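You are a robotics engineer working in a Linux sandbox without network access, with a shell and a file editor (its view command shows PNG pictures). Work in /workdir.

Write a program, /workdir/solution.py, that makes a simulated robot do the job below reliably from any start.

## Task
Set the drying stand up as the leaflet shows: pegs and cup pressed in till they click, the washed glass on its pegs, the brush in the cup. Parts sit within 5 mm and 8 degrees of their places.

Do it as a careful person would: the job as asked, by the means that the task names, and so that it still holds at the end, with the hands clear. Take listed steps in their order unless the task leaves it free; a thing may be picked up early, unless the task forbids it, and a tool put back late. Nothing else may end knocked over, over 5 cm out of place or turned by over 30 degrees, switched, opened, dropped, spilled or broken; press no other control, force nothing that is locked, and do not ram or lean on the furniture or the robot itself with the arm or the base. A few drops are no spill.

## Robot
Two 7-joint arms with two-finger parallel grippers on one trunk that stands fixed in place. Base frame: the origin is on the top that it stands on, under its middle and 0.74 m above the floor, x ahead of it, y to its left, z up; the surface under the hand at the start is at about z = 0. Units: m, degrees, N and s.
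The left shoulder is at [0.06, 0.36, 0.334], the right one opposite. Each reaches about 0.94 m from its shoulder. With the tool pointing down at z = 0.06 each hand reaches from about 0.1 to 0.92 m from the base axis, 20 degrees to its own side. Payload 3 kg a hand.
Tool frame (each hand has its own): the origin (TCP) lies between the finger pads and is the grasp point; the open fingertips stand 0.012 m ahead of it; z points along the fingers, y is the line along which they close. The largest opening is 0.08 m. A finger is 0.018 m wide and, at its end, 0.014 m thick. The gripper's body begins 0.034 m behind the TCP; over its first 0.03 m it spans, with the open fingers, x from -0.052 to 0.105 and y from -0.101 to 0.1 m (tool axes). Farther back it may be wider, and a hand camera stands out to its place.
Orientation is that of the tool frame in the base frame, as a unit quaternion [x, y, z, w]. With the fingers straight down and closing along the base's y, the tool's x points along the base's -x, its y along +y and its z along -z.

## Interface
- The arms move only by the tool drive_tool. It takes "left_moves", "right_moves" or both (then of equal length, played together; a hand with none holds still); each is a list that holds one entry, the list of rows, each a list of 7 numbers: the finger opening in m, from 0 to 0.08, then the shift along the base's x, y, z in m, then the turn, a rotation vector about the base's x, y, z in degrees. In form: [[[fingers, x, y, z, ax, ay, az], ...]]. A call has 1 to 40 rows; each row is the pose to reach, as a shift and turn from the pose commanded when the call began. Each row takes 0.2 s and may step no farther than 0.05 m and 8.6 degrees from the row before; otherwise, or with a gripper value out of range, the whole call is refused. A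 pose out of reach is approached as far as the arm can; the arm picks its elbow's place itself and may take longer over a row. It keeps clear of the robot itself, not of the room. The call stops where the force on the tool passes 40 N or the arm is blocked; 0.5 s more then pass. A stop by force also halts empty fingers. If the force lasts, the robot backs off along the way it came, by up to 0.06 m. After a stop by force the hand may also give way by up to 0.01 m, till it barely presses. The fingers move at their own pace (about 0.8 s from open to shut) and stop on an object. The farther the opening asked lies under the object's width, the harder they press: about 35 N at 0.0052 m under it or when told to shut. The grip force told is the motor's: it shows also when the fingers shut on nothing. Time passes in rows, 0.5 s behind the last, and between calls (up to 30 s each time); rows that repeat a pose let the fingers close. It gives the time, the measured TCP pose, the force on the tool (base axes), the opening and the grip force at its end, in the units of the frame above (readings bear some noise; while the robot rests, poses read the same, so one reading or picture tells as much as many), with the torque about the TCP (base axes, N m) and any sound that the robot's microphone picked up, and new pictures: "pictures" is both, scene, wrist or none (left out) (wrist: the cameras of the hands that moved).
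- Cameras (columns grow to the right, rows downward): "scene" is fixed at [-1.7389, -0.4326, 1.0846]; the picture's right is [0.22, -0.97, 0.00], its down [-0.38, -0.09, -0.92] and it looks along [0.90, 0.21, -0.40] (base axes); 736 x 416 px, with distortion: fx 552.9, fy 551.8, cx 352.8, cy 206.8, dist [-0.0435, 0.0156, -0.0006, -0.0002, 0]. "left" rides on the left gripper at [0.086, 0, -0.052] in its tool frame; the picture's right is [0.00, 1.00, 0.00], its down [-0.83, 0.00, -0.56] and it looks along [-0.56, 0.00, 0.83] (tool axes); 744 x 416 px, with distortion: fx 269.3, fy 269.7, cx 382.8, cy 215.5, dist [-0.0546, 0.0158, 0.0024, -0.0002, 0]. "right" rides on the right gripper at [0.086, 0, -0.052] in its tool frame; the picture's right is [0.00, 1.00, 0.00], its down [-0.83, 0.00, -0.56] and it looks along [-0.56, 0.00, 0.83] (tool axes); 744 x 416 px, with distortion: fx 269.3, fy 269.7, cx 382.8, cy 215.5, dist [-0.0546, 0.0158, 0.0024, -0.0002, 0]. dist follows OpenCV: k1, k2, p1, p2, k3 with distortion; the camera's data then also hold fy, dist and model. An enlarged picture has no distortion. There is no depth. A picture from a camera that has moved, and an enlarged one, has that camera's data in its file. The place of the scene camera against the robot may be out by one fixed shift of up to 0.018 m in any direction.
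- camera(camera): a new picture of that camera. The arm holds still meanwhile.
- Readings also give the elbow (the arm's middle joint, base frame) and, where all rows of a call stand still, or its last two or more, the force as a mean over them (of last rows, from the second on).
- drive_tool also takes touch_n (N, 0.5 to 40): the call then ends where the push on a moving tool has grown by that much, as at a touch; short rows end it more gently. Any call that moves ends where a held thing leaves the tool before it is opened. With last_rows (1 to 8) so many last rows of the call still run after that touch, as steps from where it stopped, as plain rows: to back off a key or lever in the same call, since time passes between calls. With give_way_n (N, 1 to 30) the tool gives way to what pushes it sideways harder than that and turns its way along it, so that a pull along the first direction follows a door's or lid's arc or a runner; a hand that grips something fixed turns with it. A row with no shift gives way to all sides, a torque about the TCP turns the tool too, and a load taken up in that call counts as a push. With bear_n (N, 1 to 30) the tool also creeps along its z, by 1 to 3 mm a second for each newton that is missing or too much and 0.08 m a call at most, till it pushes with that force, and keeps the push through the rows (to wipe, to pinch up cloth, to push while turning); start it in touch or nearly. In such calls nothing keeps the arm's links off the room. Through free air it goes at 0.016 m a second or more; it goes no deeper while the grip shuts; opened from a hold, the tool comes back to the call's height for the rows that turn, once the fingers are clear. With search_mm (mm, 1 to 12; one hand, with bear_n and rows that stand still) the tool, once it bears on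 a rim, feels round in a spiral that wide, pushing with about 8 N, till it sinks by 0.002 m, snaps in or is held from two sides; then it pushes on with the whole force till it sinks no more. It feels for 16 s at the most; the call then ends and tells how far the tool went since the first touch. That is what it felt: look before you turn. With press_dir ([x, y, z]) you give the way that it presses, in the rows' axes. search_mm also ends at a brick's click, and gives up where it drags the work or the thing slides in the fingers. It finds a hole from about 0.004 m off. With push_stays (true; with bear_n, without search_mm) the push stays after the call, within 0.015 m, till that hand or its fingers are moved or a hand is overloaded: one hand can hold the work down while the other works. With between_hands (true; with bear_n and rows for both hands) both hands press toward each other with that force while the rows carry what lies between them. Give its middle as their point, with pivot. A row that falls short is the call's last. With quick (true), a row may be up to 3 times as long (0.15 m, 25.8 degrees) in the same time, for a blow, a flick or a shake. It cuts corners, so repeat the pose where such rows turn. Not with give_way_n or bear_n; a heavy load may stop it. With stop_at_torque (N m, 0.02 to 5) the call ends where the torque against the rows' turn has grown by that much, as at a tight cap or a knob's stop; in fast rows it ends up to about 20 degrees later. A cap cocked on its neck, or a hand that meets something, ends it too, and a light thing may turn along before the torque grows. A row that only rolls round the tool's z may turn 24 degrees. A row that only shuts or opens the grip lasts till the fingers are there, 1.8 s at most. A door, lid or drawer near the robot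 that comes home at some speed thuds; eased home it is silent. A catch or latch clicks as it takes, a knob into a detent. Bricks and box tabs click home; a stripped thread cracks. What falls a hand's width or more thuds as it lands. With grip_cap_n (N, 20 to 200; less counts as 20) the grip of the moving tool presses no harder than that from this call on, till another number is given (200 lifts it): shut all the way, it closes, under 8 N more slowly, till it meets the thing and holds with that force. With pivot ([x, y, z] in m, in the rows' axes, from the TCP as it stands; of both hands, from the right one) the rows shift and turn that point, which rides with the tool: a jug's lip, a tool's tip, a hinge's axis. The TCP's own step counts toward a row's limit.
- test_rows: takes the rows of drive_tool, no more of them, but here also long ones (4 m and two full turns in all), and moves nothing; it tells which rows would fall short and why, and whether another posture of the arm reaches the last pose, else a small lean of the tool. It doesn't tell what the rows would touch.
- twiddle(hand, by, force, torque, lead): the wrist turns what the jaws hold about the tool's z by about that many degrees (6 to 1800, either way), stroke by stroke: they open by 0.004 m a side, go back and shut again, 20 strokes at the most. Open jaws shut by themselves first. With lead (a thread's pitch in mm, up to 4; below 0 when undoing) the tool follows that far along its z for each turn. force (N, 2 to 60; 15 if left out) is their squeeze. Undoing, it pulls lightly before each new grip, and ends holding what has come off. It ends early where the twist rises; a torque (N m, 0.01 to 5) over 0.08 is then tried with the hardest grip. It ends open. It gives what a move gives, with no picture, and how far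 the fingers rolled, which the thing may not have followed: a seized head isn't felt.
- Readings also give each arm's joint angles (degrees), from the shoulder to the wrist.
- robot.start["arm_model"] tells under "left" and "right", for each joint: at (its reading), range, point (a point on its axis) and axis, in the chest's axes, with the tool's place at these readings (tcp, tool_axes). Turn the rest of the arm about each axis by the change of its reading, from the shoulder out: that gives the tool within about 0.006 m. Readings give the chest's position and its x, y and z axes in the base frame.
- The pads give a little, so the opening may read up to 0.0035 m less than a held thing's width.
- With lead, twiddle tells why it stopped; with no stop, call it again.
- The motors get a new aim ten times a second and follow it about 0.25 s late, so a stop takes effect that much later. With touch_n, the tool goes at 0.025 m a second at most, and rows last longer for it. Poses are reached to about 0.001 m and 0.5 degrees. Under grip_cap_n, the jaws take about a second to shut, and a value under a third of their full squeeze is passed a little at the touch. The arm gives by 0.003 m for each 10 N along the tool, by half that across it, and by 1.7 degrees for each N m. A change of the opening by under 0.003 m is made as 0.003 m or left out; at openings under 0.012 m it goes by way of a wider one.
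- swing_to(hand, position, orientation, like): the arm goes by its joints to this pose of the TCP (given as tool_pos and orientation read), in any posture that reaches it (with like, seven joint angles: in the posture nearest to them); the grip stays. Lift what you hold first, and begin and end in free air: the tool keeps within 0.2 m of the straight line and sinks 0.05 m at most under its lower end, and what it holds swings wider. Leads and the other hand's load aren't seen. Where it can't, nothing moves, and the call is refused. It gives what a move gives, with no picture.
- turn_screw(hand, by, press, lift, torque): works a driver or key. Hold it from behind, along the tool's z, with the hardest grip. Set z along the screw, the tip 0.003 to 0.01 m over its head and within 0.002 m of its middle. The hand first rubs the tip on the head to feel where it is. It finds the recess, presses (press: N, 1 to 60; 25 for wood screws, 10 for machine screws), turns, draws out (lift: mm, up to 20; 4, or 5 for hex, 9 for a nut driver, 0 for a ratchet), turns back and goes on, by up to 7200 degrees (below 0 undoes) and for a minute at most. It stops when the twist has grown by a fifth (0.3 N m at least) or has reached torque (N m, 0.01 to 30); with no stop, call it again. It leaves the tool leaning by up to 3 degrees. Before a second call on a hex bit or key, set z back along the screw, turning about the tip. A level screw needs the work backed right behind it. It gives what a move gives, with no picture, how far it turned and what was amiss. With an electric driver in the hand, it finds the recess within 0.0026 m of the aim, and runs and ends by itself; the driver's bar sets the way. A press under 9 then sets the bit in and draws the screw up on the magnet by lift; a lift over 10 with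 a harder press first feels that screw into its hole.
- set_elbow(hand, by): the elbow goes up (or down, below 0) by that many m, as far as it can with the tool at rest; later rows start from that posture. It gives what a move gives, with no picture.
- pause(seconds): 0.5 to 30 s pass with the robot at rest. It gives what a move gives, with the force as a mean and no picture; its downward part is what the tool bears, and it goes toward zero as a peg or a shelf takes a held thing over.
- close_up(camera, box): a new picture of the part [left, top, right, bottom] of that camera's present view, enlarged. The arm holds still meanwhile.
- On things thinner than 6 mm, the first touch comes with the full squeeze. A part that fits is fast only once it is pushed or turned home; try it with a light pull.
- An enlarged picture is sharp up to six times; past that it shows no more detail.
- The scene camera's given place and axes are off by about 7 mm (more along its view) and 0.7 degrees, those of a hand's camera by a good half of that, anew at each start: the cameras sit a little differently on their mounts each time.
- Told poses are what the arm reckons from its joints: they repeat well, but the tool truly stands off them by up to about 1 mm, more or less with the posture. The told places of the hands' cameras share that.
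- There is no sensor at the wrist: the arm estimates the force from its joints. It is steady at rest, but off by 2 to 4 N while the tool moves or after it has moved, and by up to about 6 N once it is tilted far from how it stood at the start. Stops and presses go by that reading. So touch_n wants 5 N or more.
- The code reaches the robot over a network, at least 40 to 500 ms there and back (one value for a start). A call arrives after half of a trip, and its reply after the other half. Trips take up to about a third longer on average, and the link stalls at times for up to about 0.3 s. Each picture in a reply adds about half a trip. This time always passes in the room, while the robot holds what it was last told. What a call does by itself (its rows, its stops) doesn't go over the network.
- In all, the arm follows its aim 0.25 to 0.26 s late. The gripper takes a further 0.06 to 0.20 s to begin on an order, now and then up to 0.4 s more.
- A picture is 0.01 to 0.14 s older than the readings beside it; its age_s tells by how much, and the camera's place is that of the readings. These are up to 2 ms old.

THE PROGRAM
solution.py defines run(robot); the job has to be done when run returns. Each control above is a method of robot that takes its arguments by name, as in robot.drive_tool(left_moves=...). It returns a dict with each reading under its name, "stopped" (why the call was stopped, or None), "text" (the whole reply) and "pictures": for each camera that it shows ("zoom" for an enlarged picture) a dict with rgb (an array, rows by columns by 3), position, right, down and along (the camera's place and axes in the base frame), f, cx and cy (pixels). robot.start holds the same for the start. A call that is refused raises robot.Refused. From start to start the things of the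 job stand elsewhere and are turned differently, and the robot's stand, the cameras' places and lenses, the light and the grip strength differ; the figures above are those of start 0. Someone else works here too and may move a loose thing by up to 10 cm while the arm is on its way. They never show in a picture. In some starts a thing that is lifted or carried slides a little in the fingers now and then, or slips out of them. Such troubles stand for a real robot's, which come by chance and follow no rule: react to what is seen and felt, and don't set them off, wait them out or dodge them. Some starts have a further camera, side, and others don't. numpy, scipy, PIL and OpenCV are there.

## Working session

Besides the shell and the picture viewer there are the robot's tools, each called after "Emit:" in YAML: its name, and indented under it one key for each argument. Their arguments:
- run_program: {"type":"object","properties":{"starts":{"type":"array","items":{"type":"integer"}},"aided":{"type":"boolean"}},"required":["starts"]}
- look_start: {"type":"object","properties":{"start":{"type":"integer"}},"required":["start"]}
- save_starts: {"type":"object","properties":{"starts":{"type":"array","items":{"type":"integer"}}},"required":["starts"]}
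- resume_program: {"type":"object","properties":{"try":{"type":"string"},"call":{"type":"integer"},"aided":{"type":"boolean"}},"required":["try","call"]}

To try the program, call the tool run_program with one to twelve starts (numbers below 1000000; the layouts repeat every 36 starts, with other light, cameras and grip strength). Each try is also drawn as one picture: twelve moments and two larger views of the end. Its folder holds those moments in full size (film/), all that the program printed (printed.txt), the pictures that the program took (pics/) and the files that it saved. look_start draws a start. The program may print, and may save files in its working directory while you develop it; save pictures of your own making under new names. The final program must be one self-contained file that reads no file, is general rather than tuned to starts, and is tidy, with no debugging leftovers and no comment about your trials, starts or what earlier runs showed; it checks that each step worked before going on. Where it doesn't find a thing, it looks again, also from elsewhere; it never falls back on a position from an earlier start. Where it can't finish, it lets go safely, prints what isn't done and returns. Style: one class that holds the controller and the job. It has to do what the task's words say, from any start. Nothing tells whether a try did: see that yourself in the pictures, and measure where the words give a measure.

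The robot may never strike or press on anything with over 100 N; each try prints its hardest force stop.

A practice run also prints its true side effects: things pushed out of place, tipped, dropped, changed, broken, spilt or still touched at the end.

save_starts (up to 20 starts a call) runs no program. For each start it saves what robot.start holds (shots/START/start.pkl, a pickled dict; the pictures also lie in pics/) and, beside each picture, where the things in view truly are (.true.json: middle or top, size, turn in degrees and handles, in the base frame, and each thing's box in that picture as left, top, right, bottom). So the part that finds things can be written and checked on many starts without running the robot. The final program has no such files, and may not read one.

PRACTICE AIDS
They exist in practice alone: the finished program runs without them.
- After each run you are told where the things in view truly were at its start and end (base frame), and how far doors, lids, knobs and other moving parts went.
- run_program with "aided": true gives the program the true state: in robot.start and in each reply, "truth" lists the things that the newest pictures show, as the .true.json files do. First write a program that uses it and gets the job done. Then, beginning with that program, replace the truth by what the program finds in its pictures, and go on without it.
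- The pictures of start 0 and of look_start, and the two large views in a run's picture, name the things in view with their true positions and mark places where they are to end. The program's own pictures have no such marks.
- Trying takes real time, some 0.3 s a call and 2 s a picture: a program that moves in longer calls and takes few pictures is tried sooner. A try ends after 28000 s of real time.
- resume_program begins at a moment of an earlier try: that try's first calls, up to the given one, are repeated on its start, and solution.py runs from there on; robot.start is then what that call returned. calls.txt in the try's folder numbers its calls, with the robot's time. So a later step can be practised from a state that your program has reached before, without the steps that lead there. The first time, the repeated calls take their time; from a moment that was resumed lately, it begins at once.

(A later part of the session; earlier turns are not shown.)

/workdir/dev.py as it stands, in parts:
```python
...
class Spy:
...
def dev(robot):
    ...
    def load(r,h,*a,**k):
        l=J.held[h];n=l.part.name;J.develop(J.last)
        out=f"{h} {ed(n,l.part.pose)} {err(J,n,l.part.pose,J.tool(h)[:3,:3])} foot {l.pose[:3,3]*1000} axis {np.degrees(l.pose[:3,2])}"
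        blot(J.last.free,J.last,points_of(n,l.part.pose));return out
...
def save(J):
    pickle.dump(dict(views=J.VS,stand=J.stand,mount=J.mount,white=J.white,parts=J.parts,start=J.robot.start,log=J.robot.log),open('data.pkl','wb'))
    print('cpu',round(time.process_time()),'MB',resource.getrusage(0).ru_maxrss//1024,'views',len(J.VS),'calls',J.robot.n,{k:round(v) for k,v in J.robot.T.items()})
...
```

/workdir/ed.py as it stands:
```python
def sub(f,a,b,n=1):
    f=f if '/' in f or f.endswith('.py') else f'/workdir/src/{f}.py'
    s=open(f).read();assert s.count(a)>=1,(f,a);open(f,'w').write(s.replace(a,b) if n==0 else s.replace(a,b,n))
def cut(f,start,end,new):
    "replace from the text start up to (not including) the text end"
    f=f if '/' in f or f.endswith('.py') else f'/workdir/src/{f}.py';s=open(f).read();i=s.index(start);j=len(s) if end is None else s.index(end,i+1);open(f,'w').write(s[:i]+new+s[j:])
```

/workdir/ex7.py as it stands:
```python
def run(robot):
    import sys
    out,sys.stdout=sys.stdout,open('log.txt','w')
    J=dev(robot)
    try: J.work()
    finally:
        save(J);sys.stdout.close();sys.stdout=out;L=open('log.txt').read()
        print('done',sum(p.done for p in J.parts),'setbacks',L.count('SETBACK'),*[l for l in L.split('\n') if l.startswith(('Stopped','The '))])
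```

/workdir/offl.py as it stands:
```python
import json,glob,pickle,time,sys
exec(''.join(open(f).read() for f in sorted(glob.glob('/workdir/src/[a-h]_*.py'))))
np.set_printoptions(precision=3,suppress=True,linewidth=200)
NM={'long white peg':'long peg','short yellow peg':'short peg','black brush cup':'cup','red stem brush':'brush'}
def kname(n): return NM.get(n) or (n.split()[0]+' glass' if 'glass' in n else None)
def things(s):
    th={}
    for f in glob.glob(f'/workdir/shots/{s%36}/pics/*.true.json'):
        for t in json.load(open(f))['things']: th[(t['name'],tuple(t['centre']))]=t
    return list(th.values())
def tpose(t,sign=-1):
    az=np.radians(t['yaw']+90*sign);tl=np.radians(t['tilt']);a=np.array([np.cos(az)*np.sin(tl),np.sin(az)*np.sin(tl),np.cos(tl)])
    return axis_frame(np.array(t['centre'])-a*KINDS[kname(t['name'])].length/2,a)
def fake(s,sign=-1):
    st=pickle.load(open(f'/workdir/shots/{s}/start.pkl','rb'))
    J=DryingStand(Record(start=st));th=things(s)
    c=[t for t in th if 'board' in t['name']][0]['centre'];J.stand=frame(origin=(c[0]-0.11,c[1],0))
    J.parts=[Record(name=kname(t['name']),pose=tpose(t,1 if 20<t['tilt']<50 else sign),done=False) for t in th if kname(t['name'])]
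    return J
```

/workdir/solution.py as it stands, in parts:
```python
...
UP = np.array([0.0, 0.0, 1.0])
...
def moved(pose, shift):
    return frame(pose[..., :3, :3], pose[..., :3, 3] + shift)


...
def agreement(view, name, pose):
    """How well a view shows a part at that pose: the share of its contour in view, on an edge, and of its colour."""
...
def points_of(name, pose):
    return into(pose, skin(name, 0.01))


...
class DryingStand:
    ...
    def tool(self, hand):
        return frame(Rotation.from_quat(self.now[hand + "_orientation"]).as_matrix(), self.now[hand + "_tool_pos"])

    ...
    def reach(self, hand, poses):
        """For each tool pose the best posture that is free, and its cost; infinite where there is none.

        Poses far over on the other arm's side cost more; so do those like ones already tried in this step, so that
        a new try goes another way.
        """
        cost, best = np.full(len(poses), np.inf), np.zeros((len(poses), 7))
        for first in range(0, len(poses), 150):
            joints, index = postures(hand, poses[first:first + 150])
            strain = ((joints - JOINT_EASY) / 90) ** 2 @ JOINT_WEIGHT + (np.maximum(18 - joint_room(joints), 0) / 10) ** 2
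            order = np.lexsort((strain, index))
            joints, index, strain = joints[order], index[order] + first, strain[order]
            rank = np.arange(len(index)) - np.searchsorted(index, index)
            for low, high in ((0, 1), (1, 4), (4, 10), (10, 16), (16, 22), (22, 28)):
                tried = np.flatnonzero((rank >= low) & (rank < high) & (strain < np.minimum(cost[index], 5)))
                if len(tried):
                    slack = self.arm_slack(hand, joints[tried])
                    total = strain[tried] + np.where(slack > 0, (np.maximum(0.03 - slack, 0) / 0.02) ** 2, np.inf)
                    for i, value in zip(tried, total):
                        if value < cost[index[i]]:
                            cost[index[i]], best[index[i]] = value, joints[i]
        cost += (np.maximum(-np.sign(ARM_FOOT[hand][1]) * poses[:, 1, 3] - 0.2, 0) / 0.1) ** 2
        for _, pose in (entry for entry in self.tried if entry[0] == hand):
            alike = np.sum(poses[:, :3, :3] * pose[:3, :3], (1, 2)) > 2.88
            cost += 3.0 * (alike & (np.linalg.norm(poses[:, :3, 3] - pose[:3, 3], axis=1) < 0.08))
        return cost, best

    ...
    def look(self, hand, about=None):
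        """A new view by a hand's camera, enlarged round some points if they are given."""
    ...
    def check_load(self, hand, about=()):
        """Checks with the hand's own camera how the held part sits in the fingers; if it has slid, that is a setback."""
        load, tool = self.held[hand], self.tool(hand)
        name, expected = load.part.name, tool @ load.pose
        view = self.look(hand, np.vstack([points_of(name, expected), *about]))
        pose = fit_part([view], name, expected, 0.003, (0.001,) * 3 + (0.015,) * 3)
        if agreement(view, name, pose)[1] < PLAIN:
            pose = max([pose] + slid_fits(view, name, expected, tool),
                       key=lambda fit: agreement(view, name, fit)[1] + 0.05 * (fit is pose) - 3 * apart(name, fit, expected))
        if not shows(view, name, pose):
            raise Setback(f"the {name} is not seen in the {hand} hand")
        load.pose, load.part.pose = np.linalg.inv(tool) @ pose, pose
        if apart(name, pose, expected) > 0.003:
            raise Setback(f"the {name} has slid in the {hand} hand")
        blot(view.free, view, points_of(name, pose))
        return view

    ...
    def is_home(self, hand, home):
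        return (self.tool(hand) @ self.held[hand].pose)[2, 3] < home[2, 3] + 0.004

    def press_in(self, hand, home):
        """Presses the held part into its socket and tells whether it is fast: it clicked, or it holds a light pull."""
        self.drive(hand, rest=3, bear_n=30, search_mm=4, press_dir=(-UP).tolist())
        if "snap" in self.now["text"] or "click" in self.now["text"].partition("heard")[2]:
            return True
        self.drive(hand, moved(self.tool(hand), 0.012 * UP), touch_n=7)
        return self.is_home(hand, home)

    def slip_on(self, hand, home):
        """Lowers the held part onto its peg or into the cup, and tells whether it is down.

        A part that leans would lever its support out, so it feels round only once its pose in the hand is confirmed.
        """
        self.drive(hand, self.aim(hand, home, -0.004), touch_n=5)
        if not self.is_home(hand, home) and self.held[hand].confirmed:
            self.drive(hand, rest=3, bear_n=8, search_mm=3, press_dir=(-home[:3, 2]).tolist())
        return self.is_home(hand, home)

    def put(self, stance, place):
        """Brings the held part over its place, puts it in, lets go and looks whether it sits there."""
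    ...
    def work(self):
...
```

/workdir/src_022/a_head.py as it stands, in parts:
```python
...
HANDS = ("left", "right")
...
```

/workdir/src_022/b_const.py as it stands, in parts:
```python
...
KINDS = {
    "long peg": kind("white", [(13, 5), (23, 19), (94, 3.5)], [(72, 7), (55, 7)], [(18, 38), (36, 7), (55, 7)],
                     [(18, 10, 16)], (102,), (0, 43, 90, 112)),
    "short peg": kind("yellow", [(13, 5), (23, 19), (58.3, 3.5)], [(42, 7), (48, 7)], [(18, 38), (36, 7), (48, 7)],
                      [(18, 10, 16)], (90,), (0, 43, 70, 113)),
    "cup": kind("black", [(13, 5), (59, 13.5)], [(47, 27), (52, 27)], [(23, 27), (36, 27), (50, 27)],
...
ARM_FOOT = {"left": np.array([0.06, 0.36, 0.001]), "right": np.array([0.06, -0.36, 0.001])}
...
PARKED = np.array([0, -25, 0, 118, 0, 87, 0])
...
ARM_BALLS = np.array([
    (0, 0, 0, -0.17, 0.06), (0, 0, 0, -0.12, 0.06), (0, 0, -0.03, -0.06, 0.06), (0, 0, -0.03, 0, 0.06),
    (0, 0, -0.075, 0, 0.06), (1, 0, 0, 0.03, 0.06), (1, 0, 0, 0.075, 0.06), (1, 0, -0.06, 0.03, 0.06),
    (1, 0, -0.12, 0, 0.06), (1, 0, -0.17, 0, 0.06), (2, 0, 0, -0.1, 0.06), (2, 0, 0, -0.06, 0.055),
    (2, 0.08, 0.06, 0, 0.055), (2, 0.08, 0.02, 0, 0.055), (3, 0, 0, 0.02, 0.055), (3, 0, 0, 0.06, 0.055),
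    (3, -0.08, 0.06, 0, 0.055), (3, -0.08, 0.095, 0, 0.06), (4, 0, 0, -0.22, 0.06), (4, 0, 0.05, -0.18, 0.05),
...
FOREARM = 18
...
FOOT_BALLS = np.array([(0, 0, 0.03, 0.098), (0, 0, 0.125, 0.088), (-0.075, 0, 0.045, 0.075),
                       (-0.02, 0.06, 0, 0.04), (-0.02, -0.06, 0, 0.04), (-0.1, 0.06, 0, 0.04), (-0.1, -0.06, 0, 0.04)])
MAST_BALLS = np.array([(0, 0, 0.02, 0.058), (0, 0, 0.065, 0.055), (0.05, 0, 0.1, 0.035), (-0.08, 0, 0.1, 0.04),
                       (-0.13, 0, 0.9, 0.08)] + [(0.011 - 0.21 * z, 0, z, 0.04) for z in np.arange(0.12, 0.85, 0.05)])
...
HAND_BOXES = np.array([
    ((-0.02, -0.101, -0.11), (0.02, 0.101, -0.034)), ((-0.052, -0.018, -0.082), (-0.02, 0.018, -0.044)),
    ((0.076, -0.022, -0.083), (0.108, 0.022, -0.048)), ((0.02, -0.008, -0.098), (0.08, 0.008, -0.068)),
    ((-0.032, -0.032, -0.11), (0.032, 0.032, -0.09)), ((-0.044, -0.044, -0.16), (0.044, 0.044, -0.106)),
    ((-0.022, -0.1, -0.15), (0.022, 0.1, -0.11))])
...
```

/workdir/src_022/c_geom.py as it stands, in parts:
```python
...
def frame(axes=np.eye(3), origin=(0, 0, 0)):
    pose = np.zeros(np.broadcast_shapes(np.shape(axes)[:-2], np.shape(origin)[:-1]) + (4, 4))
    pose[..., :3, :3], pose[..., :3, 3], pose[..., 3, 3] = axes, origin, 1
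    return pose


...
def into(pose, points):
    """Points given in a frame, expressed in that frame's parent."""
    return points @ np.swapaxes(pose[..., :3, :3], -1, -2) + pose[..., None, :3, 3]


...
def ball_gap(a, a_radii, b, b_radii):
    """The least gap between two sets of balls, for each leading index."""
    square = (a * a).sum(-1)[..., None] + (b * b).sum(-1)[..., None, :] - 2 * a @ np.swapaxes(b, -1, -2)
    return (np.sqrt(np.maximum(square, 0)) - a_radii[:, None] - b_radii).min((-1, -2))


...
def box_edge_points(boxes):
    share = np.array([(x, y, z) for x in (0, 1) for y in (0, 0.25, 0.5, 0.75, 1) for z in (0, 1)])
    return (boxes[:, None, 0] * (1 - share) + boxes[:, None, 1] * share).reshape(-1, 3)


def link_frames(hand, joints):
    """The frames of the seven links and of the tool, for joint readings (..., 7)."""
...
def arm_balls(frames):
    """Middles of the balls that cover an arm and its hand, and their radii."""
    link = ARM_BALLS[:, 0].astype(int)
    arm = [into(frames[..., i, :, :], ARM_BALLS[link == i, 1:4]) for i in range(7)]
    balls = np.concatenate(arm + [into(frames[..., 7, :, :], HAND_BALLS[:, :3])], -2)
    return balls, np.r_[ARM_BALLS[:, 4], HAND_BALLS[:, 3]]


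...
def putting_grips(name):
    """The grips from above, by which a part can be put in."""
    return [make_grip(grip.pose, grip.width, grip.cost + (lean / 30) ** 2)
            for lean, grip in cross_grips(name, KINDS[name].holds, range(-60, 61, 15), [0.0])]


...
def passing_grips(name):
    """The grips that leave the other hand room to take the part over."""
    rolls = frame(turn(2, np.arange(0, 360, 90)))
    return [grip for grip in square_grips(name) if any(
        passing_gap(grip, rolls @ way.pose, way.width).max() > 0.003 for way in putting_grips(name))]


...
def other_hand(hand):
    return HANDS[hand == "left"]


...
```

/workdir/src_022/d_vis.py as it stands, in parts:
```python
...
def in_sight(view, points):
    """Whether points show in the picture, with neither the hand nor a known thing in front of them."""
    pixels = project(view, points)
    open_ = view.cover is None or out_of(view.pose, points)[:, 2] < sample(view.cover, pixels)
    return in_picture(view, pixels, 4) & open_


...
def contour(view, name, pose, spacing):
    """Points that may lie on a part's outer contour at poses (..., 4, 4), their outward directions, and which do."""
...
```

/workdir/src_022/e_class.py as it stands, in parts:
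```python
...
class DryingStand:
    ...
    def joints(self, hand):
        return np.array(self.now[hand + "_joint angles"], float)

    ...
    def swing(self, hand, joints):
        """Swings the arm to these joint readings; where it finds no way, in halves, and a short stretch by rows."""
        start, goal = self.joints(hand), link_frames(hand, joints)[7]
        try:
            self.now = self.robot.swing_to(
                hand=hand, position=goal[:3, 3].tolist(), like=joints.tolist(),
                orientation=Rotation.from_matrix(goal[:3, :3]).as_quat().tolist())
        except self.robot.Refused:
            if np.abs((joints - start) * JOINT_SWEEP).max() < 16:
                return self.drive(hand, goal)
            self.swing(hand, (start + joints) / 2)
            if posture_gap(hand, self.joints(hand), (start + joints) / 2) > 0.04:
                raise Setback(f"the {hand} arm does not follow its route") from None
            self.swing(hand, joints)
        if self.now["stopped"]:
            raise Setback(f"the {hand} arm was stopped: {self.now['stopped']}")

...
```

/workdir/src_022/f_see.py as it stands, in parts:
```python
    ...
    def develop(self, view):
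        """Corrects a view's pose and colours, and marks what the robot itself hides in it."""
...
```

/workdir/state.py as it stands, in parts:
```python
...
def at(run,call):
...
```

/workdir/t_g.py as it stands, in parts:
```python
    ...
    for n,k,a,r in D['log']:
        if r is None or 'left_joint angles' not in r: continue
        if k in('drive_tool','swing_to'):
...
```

```bash
cd /workdir && cat > t_g2.py <<'E'
from offl import *
np.set_printoptions(precision=0,suppress=True)
R=[]
for f in sorted(glob.glob('runs/019*/data.pkl')+glob.glob('runs/02*/data.pkl')):
    D=pickle.load(open(f,'rb'));now=D['start']
    for n,k,a,r in D['log']:
        if k=='swing_to':
            h=a['hand'];R.append(Record(run=f.split('/')[1][1:].replace('_start',':'),n=n,h=h,a=np.array(now[h+'_joint angles']),o=np.array(now[other_hand(h)+'_joint angles']),b=np.array(a['like']),ok=r is not None,got=None if r is None else np.array(r[h+'_joint angles'])))
        if r and 'left_joint angles' in r: now=r
pickle.dump(R,open('tmp/sw.pkl','wb'));print(len(R),sum(not r.ok for r in R))
E
python t_g2.py; cat > t_g3.py <<'E'
from offl import *
np.set_printoptions(precision=0,suppress=True)
R=pickle.load(open('tmp/sw.pkl','rb'))
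def feat(h,q,o):
    b,r=arm_balls(link_frames(h,q));ob,orr=arm_balls(link_frames(other_hand(h),o));L=len(ARM_BALLS)
    F=FOOT_BALLS[:,:3]+ARM_FOOT[other_hand(h)];own=FOOT_BALLS[:,:3]+ARM_FOOT[h]
    return 1000*np.array([ball_gap(b[8:L],r[8:L],MAST_BALLS[:,:3],MAST_BALLS[:,3]),ball_gap(b[L:],r[L:],MAST_BALLS[:,:3],MAST_BALLS[:,3]),ball_gap(b[8:L],r[8:L],ob,orr),ball_gap(b[L:],r[L:],ob[:L],orr[:L]),ball_gap(b[L:],r[L:],F,FOOT_BALLS[:,3]),ball_gap(b[L:],r[L:],own,FOOT_BALLS[:,3]),
      ball_gap(b[FOREARM + 2:], r[FOREARM + 2:], b[:10], r[:10]),ball_gap(b[L:], r[L:], b[14:FOREARM + 3], r[14:FOREARM + 3])])
print('arm-mast hand-mast arm-other hand-other hand-ofoot hand-foot self1 self2')
seen=set()
for r in R:
    if not r.ok and (key:=tuple(r.b.round())) not in seen:
        seen.add(key);print(r.run,r.n,r.h[0],r.b,link_frames(r.h,r.b)[7,:3,3]*100,feat(r.h,r.b,r.o),'from',np.abs(r.a-r.b).max().round())
for h in HANDS:
    A=np.array([feat(r.h,r.got,r.o) for r in R if r.ok and r.h==h]);print(h,len(A));print(np.sort(A,0)[[0,1,2,5,10,30,100]])
E
python t_g3.py
```

```text
3744 73
arm-mast hand-mast arm-other hand-other hand-ofoot hand-foot self1 self2
19:1 301 r [ 21.  -6.  33. 146.   5.  39.  50.] [32.  0. 20.] [176. 185. 230. 241. 285. 287. 205. 190.] from 219.0
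19:26 130 l [-26.  12.  87. 145. -37.  60. -17.] [29.  5. 16.] [199. 126. 191. 248. 300. 236. 187. 189.] from 46.0
19:26 133 l [-71.  31. 104. 167. -58.  36. -63.] [27. 13. 12.] [216. 171. 351. 348. 366. 122.  66. 182.] from 45.0
19:26 277 l [-75.  43. 108. 167. -60.  48.  43.] [27. 13. 15.] [233. 145. 351. 308. 344. 126.  70. 163.] from 29.0
19:3 71 l [  4.   7.  17. 149. -34.  -7.   2.] [52. 12. 19.] [289. 344. 411. 439. 467. 315. 225. 163.] from 56.0
20:0 42 l [ 30.   7. -43. 149. -77.   5.  20.] [52. 42. 14.] [285. 458. 499. 644. 680. 262. 190. 166.] from 67.0
20:20 299 l [ 60.  55.  23.  71.  -4.  55. -84.] [ 21. -38.  12.] [126. 280.  63.  51.  27. 558. 332. 161.] from 52.0
20:20 306 l [ 53.  59.  35.  71. -17.  57. -78.] [ 20. -38.  11.] [154. 274.  68.  43.  21. 554. 341. 164.] from 13.0
20:20 310 l [ 45.  61.  50.  70. -31.  64. -72.] [ 20. -38.  16.] [192. 288.  71.  43.  28. 560. 349. 164.] from 4.0
20:20 312 l [  69.   57.   10.   62.    7.   65. -108.] [ 21. -39.  12.] [ 90. 294.  62.  48.  33. 566. 331. 148.] from 42.0
20:20 313 l [ 56.  59.  31.  66. -13.  65. -89.] [ 20. -37.  11.] [138. 275.  66.  37.  20. 551. 340. 153.] from 21.0
20:20 314 l [ 50.  61.  42.  68. -23.  65. -80.] [ 20. -37.  13.] [166. 277.  66.  36.  21. 553. 345. 158.] from 11.0
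20:20 319 l [  69.   63.   14.   52.    0.   75. -124.] [ 21. -39.  12.] [ 86. 315.  65.  48.  33. 583. 337. 143.] from 51.0
20:20 320 l [ 56.  63.  36.  59. -18.  74. -99.] [ 20. -37.  12.] [139. 286.  73.  40.  24. 558. 345. 143.] from 25.0
20:20 321 l [ 49.  64.  47.  63. -27.  74. -86.] [ 20. -37.  14.] [168. 284.  67.  34.  30. 555. 349. 148.] from 13.0
20:20 324 l [ 51.  66.  46.  61. -28.  75. -91.] [ 20. -37.  12.] [163. 281.  67.  34.  21. 554. 350. 145.] from 10.0
20:20 327 l [ 51.  67.  46.  60. -28.  76. -93.] [ 20. -37.  11.] [159. 280.  67.  32.  16. 553. 350. 143.] from 10.0
20:20 330 l [ 52.  68.  46.  59. -28.  76. -94.] [ 19. -37.  11.] [156. 279.  66.  30.  14. 554. 350. 143.] from 10.0
20:20 333 l [ 52.  68.  45.  59. -28.  77. -95.] [ 19. -37.  11.] [155. 279.  65.  29.  12. 554. 350. 142.] from 10.0
20:24 137 l [  24.    3.   41.  140.  -23.   64. -204.] [27.  3. 17.] [195. 117. 155. 209. 222. 258. 238. 206.] from 213.0
20:27 257 r [ 41.   4.  18. 135.  -2.  41.  61.] [32.  8. 20.] [180. 196. 186. 190. 236. 341. 229. 182.] from 229.0
20:30 250 l [ -1.   4.  23. 141. 111.  11.  -4.] [54. 21. 19.] [280. 395. 448. 530. 568. 277. 149. 181.] from 57.0
20:30 251 l [ -1.   9.  32. 150. 136.  -7.  25.] [39. 23. 10.] [256. 256. 383. 468. 479. 178. 127. 157.] from 29.0
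21:10 306 r [ 27.  -4. -19. 148. -65.  15.  10.] [ 54. -26.  22.] [285. 407. 446. 534. 582. 309. 128. 187.] from 74.0
21:10 307 r [  21.    1.  -35.  148. -102.   -1.   -7.] [ 51. -39.  17.] [287. 465. 530. 657. 702. 233. 112. 166.] from 37.0
21:10 351 r [-33. -22.  62. 156. 100.  21. -46.] [ 47. -21.  22.] [144. 332. 396. 494. 531. 243. 134. 165.] from 51.0
21:12 69 l [ 25.  13. -45. 151. -86.  -1. -39.] [47. 45.  9.] [286. 488. 498. 708. 731. 206. 177. 188.] from 44.0
21:12 311 r [ 37. -10.  -6. 153.  64.  58. -93.] [33. -5. 22.] [253. 233. 360. 339. 384. 223. 214. 158.] from 166.0
21:13 280 r [  26.    2.  -25.  153. -119.    1.  -25.] [ 44. -29.  13.] [286. 368. 505. 541. 577. 184. 102. 162.] from 42.0
21:7 272 r [  18.    1.    6.  144.   72.   16. -118.] [ 54. -18.  20.] [264. 386. 382. 514. 550. 313. 258. 184.] from 74.0
21:7 273 r [ 16.  -1.  -4. 151. 109.  -6. -88.] [ 48. -37.  17.] [279. 424. 489. 610. 649. 198. 180. 165.] from 37.0
22:4 354 r [  43.   -0.  -45.  134. -106.   -7.  -38.] [ 60. -27.  29.] [287. 524. 499. 557. 682. 361. 165. 155.] from 50.0
23:17 248 l [ 55.  44.  27.  85. -22.  57. -62.] [ 23. -33.  16.] [151. 256.  56.  51.  52. 523. 333. 175.] from 35.0
23:17 255 l [ 46.  50.  41.  84. -35.  62. -56.] [ 22. -33.  14.] [184. 245.  49.  41.  34. 517. 342. 178.] from 14.0
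23:17 260 l [ 59.  43.  22.  85. -18.  56. -94.] [ 23. -33.  16.] [140. 266.  53.  48.  50. 522. 331. 157.] from 24.0
23:17 266 l [ 47.  49.  41.  83. -34.  64. -87.] [ 21. -33.  16.] [181. 259.  43.  31.  37. 519. 342. 155.] from 19.0
23:17 267 l [ 41.  52.  51.  82. -41.  68. -83.] [ 22. -33.  18.] [206. 268.  47.  37.  52. 523. 347. 154.] from 9.0
23:17 272 l [ 59.  40.  23.  84. -17.  59. -95.] [ 23. -33.  19.] [142. 278.  60.  53.  68. 528. 330. 155.] from 40.0
23:17 278 l [ 59.  44.  21.  85. -18.  54. -94.] [ 23. -33.  14.] [137. 258.  51.  49.  38. 519. 330. 158.] from 32.0
23:17 279 l [ 49.  49.  38.  84. -31.  61. -88.] [ 22. -33.  14.] [174. 256.  49.  38.  34. 517. 340. 156.] from 16.0
23:17 280 l [ 43.  51.  46.  83. -38.  64. -85.] [ 22. -33.  16.] [196. 264.  53.  40.  46. 521. 344. 156.] from 8.0
23:17 284 l [ 44.  53.  46.  83. -30.  66. -84.] [ 19. -32.  14.] [196. 240.  53.  25.  22. 506. 340. 154.] from 29.0
23:17 285 l [ 38.  59.  57.  82. -45.  71. -81.] [ 20. -32.  14.] [222. 245.  43.  24.  22. 510. 349. 153.] from 15.0
23:17 295 l [ 45.  52.  43.  83. -37.  63. -55.] [ 22. -33.  14.] [188. 242.  45.  38.  28. 516. 344. 178.] from 16.0
23:17 296 l [ 40.  56.  51.  83. -45.  66. -52.] [ 22. -33.  14.] [211. 245.  48.  40.  34. 518. 349. 179.] from 8.0
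23:18 169 l [ 36.  10. -32. 155. -92.   7. -53.] [44. 29.  8.] [282. 366. 467. 544. 568. 188. 172. 187.] from 58.0
23:18 299 r [ 39.  -2. -22. 148. -76.  10.   5.] [ 51. -17.  20.] [273. 335. 402. 465. 505. 283. 121. 181.] from 42.0
23:18 329 r [-20. -10.  46. 153.  83.  16. -26.] [ 49. -20.  21.] [211. 342. 390. 488. 526. 270. 165. 169.] from 72.0
23:19 303 r [ -7.  -4.  39. 149.  79.  16. -25.] [ 48. -13.  20.] [232. 323. 352. 448. 487. 294. 195. 170.] from 72.0
23:22 293 r [-29.  10.  45. 147.  85.   7. -58.] [ 51. -27.  13.] [303. 392. 477. 586. 608. 245. 198. 161.] from 62.0
23:22 309 l [ 35.   4.  20. 145.  -3.  32.  13.] [32. -2. 15.] [219. 180. 258. 215. 237. 270. 210. 181.] from 147.0
23:23 104 l [-32.  13.  56. 143.  90.  15. -91.] [52. 16. 15.] [308. 375. 456. 491. 522. 274. 120. 169.] from 43.0
23:23 173 l [ -12.   -2.  -10.  149. -106.   -3.  -62.] [50. 43. 19.] [285. 512. 534. 670. 724. 274. 210. 180.] from 43.0
left 1885
[[ 66.  10.  22.  32.  21.  15.  21.  94.]
 [ 70.  15.  30.  32.  22.  29.  35. 112.]
 [ 71.  45.  32.  35.  25.  32.  35. 115.]
 [ 72.  53.  40.  39.  26.  51.  51. 119.]
 [ 82.  72.  44.  48.  46.  57.  59. 128.]
 [105. 103.  62.  60.  81. 105.  83. 136.]
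 [174. 136.  93.  85. 132. 163. 110. 143.]]
right 1786
[[ 20.  11.  17.  21.  18.  19.  20. 115.]
 [ 21.  18.  21.  41.  19.  25.  25. 122.]
 [ 27.  24.  22.  43.  19.  30.  26. 126.]
 [ 49.  31.  27.  44.  27.  34.  30. 134.]
 [ 57.  47.  34.  52.  33.  37.  42. 134.]
 [ 70.  82.  51.  63.  60.  75.  63. 141.]
 [130. 140. 115. 100. 180. 133. 100. 151.]]
```

```bash
cd /workdir && cat > t_g4.py <<'E'
from offl import *
np.set_printoptions(precision=0,suppress=True)
R=pickle.load(open('tmp/sw.pkl','rb'))
out=[]
for r in R:
    if r.ok:
        p=link_frames(r.h,r.got)[7,:3,3];c=-p[1] if r.h=='left' else p[1]
        if c>0.275: out.append((r.h,round(c,2),f"{r.run} {r.n} {r.h[0]} {r.got} {p*100} d{np.abs(r.got-r.b).max():.0f}"))
for o in sorted(out)[::1]: print(o[2])
E
python t_g4.py | awk 'NR<60'
```

```text
21:7 348 l [ 48.  37.  28. 107.  -5.  33. -61.] [ 22. -28.  12.] d1
21:7 354 l [ 45.  32.  31. 107.  -4.  38. -61.] [ 22. -28.  17.] d0
22:2 387 l [ 39.  37.  24.  96.  35.  53. -40.] [ 32. -28.  19.] d1
23:17 251 l [ 47.  35.  25.  89. -20.  61. -54.] [ 34. -28.  21.] d1
23:21 270 l [ 55.  41.  14.  92. -12.  48. -46.] [ 33. -28.  12.] d1
23:21 276 l [ 54.  37.  16.  92. -12.  54. -46.] [ 33. -28.  17.] d0
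19:26 292 l [ 52.  40.  26.  98. -23.  48. -62.] [ 24. -29.  12.] d1
20:20 281 l [ 52.  35.  23.  94. -16.  55. -54.] [ 28. -29.  19.] d1
20:20 287 l [ 50.  31.  25.  93. -15.  60. -55.] [ 28. -29.  24.] d0
20:24 249 l [  52.   36.   25.   97.  -18.   51. -111.] [ 25. -29.  16.] d0
20:24 321 l [ 55.  44.  15.  87. -14.  51. -45.] [ 33. -29.  12.] d1
20:24 339 l [ 53.  44.  18.  88. -16.  51. -14.] [ 33. -29.  12.] d0
21:10 279 l [ 52.  34.  23.  95. -16.  54. -54.] [ 27. -29.  19.] d1
21:10 285 l [ 51.  31.  25.  93. -15.  60. -54.] [ 27. -29.  24.] d0
21:13 252 l [ 52.  35.  24.  94. -16.  55. -54.] [ 28. -29.  19.] d1
21:13 258 l [ 51.  31.  26.  92. -15.  60. -55.] [ 27. -29.  24.] d0
21:13 321 l [ 49.  38.  27. 106.  -4.  34. -61.] [ 22. -29.  12.] d0
21:7 308 l [ 52.  35.  23.  94. -16.  55. -54.] [ 28. -29.  18.] d1
21:7 314 l [ 51.  31.  25.  92. -14.  60. -55.] [ 28. -29.  24.] d0
22:13 302 l [ 52.  34.  23.  94. -16.  54. -54.] [ 27. -29.  19.] d1
22:13 373 l [ 49.  38.  28. 106.  -5.  33. -61.] [ 22. -29.  12.] d0
22:24 274 l [  52.   36.   25.   97.  -19.   51. -110.] [ 25. -29.  16.] d1
22:4 305 l [ 52.  35.  23.  94. -16.  55. -54.] [ 28. -29.  19.] d1
23:17 291 l [ 43.  40.  37.  89. -28.  65. -57.] [ 27. -29.  20.] d0
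23:17 334 l [ 52.  35.  23.  94. -16.  55. -54.] [ 27. -29.  19.] d1
23:17 340 l [ 51.  31.  25.  92. -14.  61. -55.] [ 27. -29.  24.] d0
23:18 272 l [ 52.  34.  23.  94. -16.  55. -54.] [ 27. -29.  19.] d1
23:18 278 l [ 51.  31.  25.  92. -14.  60. -55.] [ 28. -29.  24.] d0
23:22 267 l [ 52.  35.  23.  94. -16.  55. -54.] [ 28. -29.  19.] d1
23:22 273 l [ 51.  31.  25.  92. -15.  61. -55.] [ 28. -29.  24.] d0
23:17 275 l [ 50.  40.  31.  84. -25.  67. -84.] [ 26. -30.  20.] d0
22:2 381 l [ 50.  41.  27. 101.  -6.  36. -60.] [ 22. -31.  12.] d1
21:5 189 l [ 57.  38.  20.  86. -14.  59. -54.] [ 27. -32.  20.] d1
21:5 190 l [ 58.  41.  19.  88. -16.  54. -53.] [ 27. -32.  15.] d1
20:20 302 l [ 54.  44.  22.  84.  -4.  54. -71.] [ 27. -33.  16.] d1
20:27 205 l [ 56.  50.  17.  70. -15.  62. -61.] [ 36. -33.  16.] d1
23:17 264 l [ 35.  55.  60.  81. -49.  72. -80.] [ 23. -33.  21.] d1
23:17 300 l [ 31.  68.  75.  80. -65.  82. -46.] [ 22. -33.  19.] d4
19:3 270 l [ 57.  48.  21.  77. -18.  59. -53.] [ 28. -34.  15.] d0
23:15 272 l [ 57.  43.  21.  79. -17.  61. -54.] [ 28. -34.  19.] d1
23:15 278 l [ 57.  40.  23.  77. -16.  66. -54.] [ 27. -34.  24.] d0
23:17 259 l [ 43.  42.  46.  73. -27.  73. -80.] [ 26. -35.  31.] d0
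23:17 261 l [ 50.  43.  34.  79. -23.  64. -87.] [ 24. -35.  23.] d0
20:20 318 l [ 43.  64.  58.  67. -36.  73. -74.] [ 20. -37.  18.] d1
20:20 360 l [ 67.  58.   9.  61.  -8.  62. -44.] [ 30. -38.  12.] d1
23:23 68 r [ 47.  39.  31. 109.   6.  32. -76.] [18. 28. 10.] d1
19:1 58 r [ 51.  50.  12.  79.  -9.  51. -60.] [42. 29. 10.] d1
19:1 90 r [  44.   49.   36.   92.  -17.   55. -108.] [22. 29. 10.] d2
19:9 169 r [ 39.  44.  39. 104. -11.  34. -68.] [21. 30. 11.] d2
19:9 175 r [ 33.  35.  46. 103.  -7.  45. -68.] [21. 30. 21.] d0
20:20 92 r [ 56.  54.  15.  73.  -8.  62. 100.] [34. 31.  9.] d1
21:7 90 r [  53.   56.   29.   73.  -25.   69. -127.] [27. 31.  9.] d1
19:26 182 r [  61.   49.   13.   86.  -21.   30. -189.] [30. 37. 10.] d1
19:9 139 r [ 52.  61.  25.  70.   9.  43. 100.] [29. 40.  9.] d2
```

```bash
cd /workdir && cat > t_g5.py <<'E'
from offl import *
np.set_printoptions(precision=0,suppress=True)
R=pickle.load(open('tmp/sw.pkl','rb'))
def feat(h,q):
    b,r=arm_balls(link_frames(h,q));L=len(ARM_BALLS);c=ARM_FOOT[other_hand(h)]
    d=np.hypot(*(b-c)[:,:2].T)-r
    d=np.where(b[:,2]<0.42,d,1)
    T=link_frames(h,q)[7];p=into(T,box_edge_points(HAND_BOXES))
    return 1000*np.array([d[18:24].min(),d[24:27].min(),d[27],d[28:32].min(),d[32],np.hypot(*(p-c)[:,:2].T).min()])
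out=[];seen=set()
for r in R:
    q=r.got if r.ok else r.b;f=feat(r.h,q)
    if f.min()<118 and (k:=(r.ok,*(f//6))) not in seen: seen.add(k);out.append((f.min(),f"{'ok ' if r.ok else 'REF'} {r.run} {r.n} {r.h[0]} {f} {link_frames(r.h,q)[7,:3,3]*100} q7 {q[6]:.0f}"))
for o in sorted(out): print(o[1])
E
python t_g5.py
```

```text
REF 23:17 285 l [178. 105. 103. 104. 214.  91.] [ 20. -32.  14.] q7 -81
REF 23:17 284 l [182. 115. 108. 107. 215.  92.] [ 19. -32.  14.] q7 -84
ok  22:2 221 r [138. 196. 171. 128. 100.  95.] [20. 27.  9.] q7 60
REF 20:20 333 l [180. 139. 123. 115. 217.  97.] [ 19. -37.  11.] q7 -95
ok  20:20 318 l [190. 138. 125. 110. 217.  97.] [ 20. -37.  18.] q7 -74
REF 20:20 314 l [183. 139. 125. 111. 218.  98.] [ 20. -37.  13.] q7 -80
REF 20:20 327 l [182. 141. 125. 116. 219.  98.] [ 20. -37.  11.] q7 -93
REF 20:20 321 l [185. 142. 127. 116. 220.  99.] [ 20. -37.  14.] q7 -86
REF 20:20 313 l [178. 139. 128. 115. 221. 100.] [ 20. -37.  11.] q7 -89
REF 23:17 266 l [172. 104. 105. 112. 222. 100.] [ 21. -33.  16.] q7 -87
ok  20:30 228 r [147. 138. 128. 101. 221. 108.] [18. 27.  9.] q7 -94
ok  19:1 282 l [252. 157. 153. 104. 237. 111.] [ 17. -21.   9.] q7 -81
REF 20:20 310 l [191. 142. 129. 108. 221. 104.] [ 20. -38.  16.] q7 -72
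REF 23:17 267 l [178. 106. 108. 115. 225. 104.] [ 22. -33.  18.] q7 -83
ok  23:21 195 r [175. 146. 141. 104. 234. 112.] [17. 22. 14.] q7 -89
ok  23:21 189 r [181. 144. 141. 104. 234. 113.] [17. 22.  9.] q7 -86
REF 20:20 306 l [183. 142. 129. 108. 221. 104.] [ 20. -38.  11.] q7 -78
REF 23:17 295 l [177. 107. 109. 113. 224. 104.] [ 22. -33.  14.] q7 -55
ok  20:30 374 l [248. 166. 154. 105. 234. 109.] [ 18. -23.  19.] q7 -103
ok  19:26 338 l [268. 216. 184. 112. 136. 105.] [ 15. -22.   8.] q7 52
REF 20:20 320 l [182. 142. 132. 124. 226. 106.] [ 20. -37.  12.] q7 -99
ok  19:26 308 l [271. 218. 185. 113. 138. 106.] [ 15. -22.   8.] q7 53
ok  19:3 103 r [180. 169. 152. 106. 228. 109.] [13. 21.  8.] q7 -92
ok  20:30 381 l [ 275. 1000.  156.  106.  235.  110.] [ 18. -23.  24.] q7 -105
REF 23:17 296 l [182. 110. 112. 114. 226. 107.] [ 22. -33.  14.] q7 -52
ok  20:20 228 l [193. 107. 187. 220. 307. 176.] [14. -2.  9.] q7 27
ok  19:26 368 l [270. 218. 186. 114. 138. 107.] [ 15. -22.   8.] q7 52
REF 23:17 279 l [178. 111. 112. 119. 229. 107.] [ 22. -33.  14.] q7 -88
ok  19:26 393 l [234. 144. 137. 108. 232. 121.] [ 12. -21.   9.] q7 -40
REF 23:17 255 l [180. 111. 113. 115. 228. 108.] [ 22. -33.  14.] q7 -56
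ok  23:17 300 l [189. 111. 113. 116. 228. 108.] [ 22. -33.  19.] q7 -46
ok  21:7 90 r [109. 169. 168. 136. 267. 144.] [27. 31.  9.] q7 -127
REF 23:17 280 l [183. 113. 115. 122. 231. 110.] [ 22. -33.  16.] q7 -85
ok  23:22 96 r [144. 191. 171. 125. 114. 111.] [19. 23. 10.] q7 68
REF 20:20 299 l [180. 140. 135. 112. 227. 111.] [ 21. -38.  12.] q7 -84
ok  21:10 65 r [172. 161. 156. 111. 242. 116.] [22. 26. 10.] q7 -14
ok  21:10 97 r [184. 160. 156. 111. 128. 117.] [22. 26. 20.] q7 -187
ok  21:5 120 r [190. 161. 166. 112. 235. 114.] [10. 13.  9.] q7 42
ok  21:10 91 r [194. 163. 157. 112. 129. 117.] [22. 26. 10.] q7 -183
REF 20:20 319 l [170. 129. 138. 129. 234. 112.] [ 21. -39.  12.] q7 -124
ok  23:23 68 r [140. 168. 147. 131. 230. 113.] [18. 28. 10.] q7 -76
REF 20:20 312 l [172. 131. 138. 129. 234. 113.] [ 21. -39.  12.] q7 -108
ok  19:26 182 r [127. 165. 173. 115. 210. 120.] [30. 37. 10.] q7 -189
ok  23:17 264 l [192. 119. 121. 130. 239. 118.] [ 23. -33.  21.] q7 -80
REF 23:17 248 l [182. 121. 123. 121. 237. 118.] [ 23. -33.  16.] q7 -62
```

```bash
cd /workdir && cat > t_h2.py <<'E'
from state import *
J,v=at('023_start16',188);h='left';lens=J.lens[h];lens.hand=h
for n in KINDS:
    out=[]
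    for g in putting_grips(n)+passing_grips(n):
        T=frame();lens.told=T@lens.on_tool;lens.bodies={h:(link_frames(h,PARKED),T,g.width),'right':(link_frames('right',PARKED),frame(origin=(5,5,5)),0.01)};J.develop(lens)
        P=np.linalg.inv(g.pose);p,o,sh=contour(lens,n,P,0.002);s=(sh&in_sight(lens,p)).sum()/sh.sum()
        if s<0.4: out.append(f"{'*' if any(g is x for x in putting_grips(n)) else ''}{g.pose[2,3]*1000:.0f}/{np.degrees(np.arctan2(-g.pose[0,2],-g.pose[2,2])):.0f}:{s*100:.0f}")
    print(n,*out)
E
python t_h2.py
```

```text
long peg *74/60:15 *57/45:38 *56/60:15 18/-75:38 40/60:27 37/75:34 38/75:39 36/90:34 36/90:30
short peg *44/45:39 *44/60:15 *50/60:14
cup 46/135:32 44/135:35
brush *66/45:34 43/-135:39 44/-120:29 46/-120:33 45/-75:37 46/-60:36 20/-90:32 20/-90:31 21/-75:25 20/-75:21 22/-75:28 22/-75:32 22/-60:23 20/-60:19 23/-60:23 24/-60:26
green glass *72/45:40 38/75:39 38/90:36 14/-75:35 13/-75:29 14/-60:30 16/-60:34 17/-60:40
blue glass 32/-135:14 30/-135:33 35/105:39 22/-75:39 23/-60:38 54/105:39 52/120:39 51/120:40
orange glass
purple glass *43/30:36 *42/60:39 14/-60:38
pink glass
```

```bash
cd /workdir && cat > e3.py <<'E'
from ed import *
sub('g_job','''        view = self.look(hand, np.vstack([points_of(name, expected), *about]))
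''','''        view = self.look(hand, np.vstack([points_of(name, expected), *about]))
        if load.confirmed and agreement(view, name, expected)[0] < 0.25:
            return view
''')
sub('g_job','''"""Checks with the hand's own camera how the held part sits in the fingers; if it has slid, that is a setback."""''','''"""Checks with the hand's own camera how the held part sits, unless the fingers hide it; a slide is a setback."""''')
cut('g_job','    def press_in(','    def slip_on(','''    def press_in(self, hand, home):
        """Presses the held part into its socket and tells whether it is fast: it clicked, or it holds a light pull."""
        for feel in ({"search_mm": 4}, {}):
            self.drive(hand, rest=10, bear_n=30, press_dir=(-UP).tolist(), **feel)
            if "snap" in self.now["text"] or "click" in self.now["text"].partition("heard")[2]:
                return True
            if not self.is_home(hand, home):
                return False
        self.drive(hand, moved(self.tool(hand), 0.012 * UP), touch_n=7)
        return self.is_home(hand, home)

''')
sub('e_class','''- 0.2, 0) / 0.1) ** 2''','''- 0.24, 0) / 0.05) ** 2''')
E
python e3.py; cat > ex9.py <<'E'
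def run(robot):
    import sys
    out,sys.stdout=sys.stdout,open('log.txt','w')
    J=dev(robot);dr=J.drive
    def drive(hand,*a,**k):
        if k.get('search_mm')==4:
            dr(hand,moved(J.tool(hand),-0.02*UP),touch_n=7)
            if J.is_home(hand,J.place_.pose): return
        dr(hand,*a,**k)
    J.drive=drive;put=J.put
    def p(st,pl): J.place_=pl;put(st,pl)
    J.put=p
    try: J.work()
    finally:
        save(J);sys.stdout.close();sys.stdout=out;L=open('log.txt').read()
        print('done',sum(p.done for p in J.parts),'setbacks',L.count('SETBACK'),'snaps',L.count('snap'),*[l for l in L.split('\n') if l.startswith(('Stopped','The '))])
E
sed -i "s/L.count('SETBACK'),\*/L.count('SETBACK'),'snaps',L.count('snap'),*/" ex7.py; cat src/[a-h]_*.py dev.py ex9.py > solution.py; export OPENBLAS_NUM_THREADS=1; (python ksim.py 15 17 20 26 & python ksim.py 19 34 35 33; wait) | cut -c1-300; sed -n '/===== green/,/===== blue/p' runs/023_start23/log.txt | cut -c1-200;  sed -n '1,/===== cup/p' runs/023_start22/log.txt | cut -c1-160 | grep -v "check_load\|sight"
```

```text
19 -1 None 50s 73sw sho lPLIFT4 S l3 H (6s 12sw);
15 -1 None 61s 83sw
34 -1 None 32s 84sw
17 -1 None 29s 85sw
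35 -1 None 36s 87sw sho rPLIFT3 S r3 H (10s 18sw);
20 -1 None 35s 83sw sho r9 H (3s 11sw); ora rLIFT5 (5s 5sw);
33 -1 None 24s 73sw
26 -1 None 59s 86sw lon lLIFT0 H (23s 8sw); pin lLIFT9 S l3 H (7s 10sw);
[253] step ===== green glass 0 cpu 105 real 1013
[253] take right  final=True w=0.016 h=0.073 lean=0 skew=0 cost=0.1 open=0.032 shift=[-0.  0. 65.] at [ 521.6 -194.7   11. ]
[257] close_on right e0.80 err [-0.8  0.3 -0.1] tilt 0.1/0
[261] put right cost 0.3
[263]   check_load right e0.85 err [0.6 0.8 0.1] tilt 0.2/0 foot [ 0.3  0.5 73.7] axis [ -0.1  -0.1 -57.3]
[263]   sight [ 0.9  0.7 -0.1] axis [0.2 0. ]
[265]   check_load right e0.85 err [0.3 0.4 0.8] tilt 0.5/0 foot [ 0.5  0.5 73.8] axis [ -0.1   0.  -57.3]
   [267] drive right [5] [390.7 177.8 158.7] F [-0.9, -1.6, -1.9] w 0.0147 17.6 
[268]  SETBACK the green glass does not go in
[273]   measure_load right e0.84 err [0.5 0.  0.4] tilt 79.2/79 foot [-0.   0.6 73.9] axis [  0.3  -0.1 -57.3] confirmed True
[273] put right cost 2.3
[276]   check_load right e0.85 err [-0.3  0.4  0.7] tilt 0.2/1 foot [-0.3  0.5 74.1] axis [  0.4  -0.2 -57.3]
[276]   sight [-0.4 -0.8 -0.1] axis [0.4 0.5]
[278]   check_load right e0.87 err [-0.3  0.3  0.7] tilt 0.8/1 foot [-0.3  0.8 74.1] axis [  0.5  -0.3 -57.3]
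   [280] drive right [5] [389.3 178.2 114.6] F [1.8, -0.8, 0.8] w 0.0147 17.8 
[283]   sits True e0.92 apart 1.2 err [-0.8 -0.2 -0.1] tilt 0.6/1
[283] step ===== blue glass 2 cpu 114 real 1116
[22] survey 
[35]   survey 
[35] step ===== long peg 0 cpu 59 real 241
[35] take right  final=False w=0.038 h=0.016 lean=-105 skew=0 cost=5.2 open=0.054 shift=[ -5.7 -22.1  60.8] at [185.4 197.3  22.9]
[40] doubt long peg
[40]  SETBACK things round the long peg are not where they seemed
[41] survey 
[49]   survey 
[49] take right P final=False w=0.01 h=0.018 lean=90 skew=0 cost=6.0 open=0.026 shift=[ -1.1 -13.3  63.6] at [483.  -86.2  33.8]
[53] close_on right e0.84 err [0.7 0.7 0.1] tilt 102.4/102
[57] hand_over 
[62] close_on left e0.66 err [-0.1  0.6  0.4] tilt 74.7/75
[67] put left cost 0.3
   [75] drive left [30, 4] [389.9 -22.7  92.1] F [-1.4, 0.4, 2.0] w 0.0063 39.1 the left tool went since the first touch: [0.0001, -0.0004, -0.0091] | heard: sn
[78]   sits True e0.95 apart 0.9 err [ 0.3 -0.1 -1. ] tilt 0.5/1
[78] step ===== long peg 2 cpu 72 real 398
[78] take right  final=False w=0.038 h=0.016 lean=-105 skew=0 cost=5.1 open=0.054 shift=[ -5.2 -22.2  60.8] at [186.  197.3  23.5]
[83] doubt long peg
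[83]  SETBACK things round the long peg are not where they seemed
[84] survey 
[92]   survey 
[92] take right P final=False w=0.01 h=0.018 lean=90 skew=0 cost=6.7 open=0.026 shift=[-1.2 13.3 63.6] at [186.3 198.   22.8]
[97] close_on right e0.73 err [0.4 0.2 0.1] tilt 102.0/102
[101] hand_over 
[107] close_on left e0.87 err [-0.  -0.8 -0.8] tilt 75.1/75
[112] put left cost 0.4
   [122] drive left [30, 4] [ 389.6 -173.3   92.6] F [-2.2, 1.1, 1.5] w 0.0063 39.2 the left tool went since the first touch: [0.0004, -0.0009, -0.0087] | heard
[125]   sits True e0.96 apart 1.1 err [ 0.3 -0.7 -1. ] tilt 0.5/0
[125] step ===== cup 1 cpu 79 real 531
```

```bash
cd /workdir && cat ex9.py && cat ex7.py && wc -l src/*.py && ls runs | tail -20
```

```text
def run(robot):
    import sys
    out,sys.stdout=sys.stdout,open('log.txt','w')
    J=dev(robot);dr=J.drive
    def drive(hand,*a,**k):
        if k.get('search_mm')==4:
            dr(hand,moved(J.tool(hand),-0.02*UP),touch_n=7)
            if J.is_home(hand,J.place_.pose): return
        dr(hand,*a,**k)
    J.drive=drive;put=J.put
    def p(st,pl): J.place_=pl;put(st,pl)
    J.put=p
    try: J.work()
    finally:
        save(J);sys.stdout.close();sys.stdout=out;L=open('log.txt').read()
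        print('done',sum(p.done for p in J.parts),'setbacks',L.count('SETBACK'),'snaps',L.count('snap'),*[l for l in L.split('\n') if l.startswith(('Stopped','The '))])
def run(robot):
    import sys
    out,sys.stdout=sys.stdout,open('log.txt','w')
    J=dev(robot)
    try: J.work()
    finally:
        save(J);sys.stdout.close();sys.stdout=out;L=open('log.txt').read()
        print('done',sum(p.done for p in J.parts),'setbacks',L.count('SETBACK'),'snaps',L.count('snap'),*[l for l in L.split('\n') if l.startswith(('Stopped','The '))])
   21 src/a_head.py
  136 src/b_const.py
  300 src/c_geom.py
  327 src/d_vis.py
  375 src/e_class.py
  231 src/f_see.py
  270 src/g_job.py
 1660 total
021_start10
021_start11
021_start12
021_start13
021_start5
021_start6
021_start7
021_start8
022_start13
022_start2
022_start24
022_start4
023_start15
023_start16
023_start17
023_start18
023_start19
023_start21
023_start22
023_start23
```

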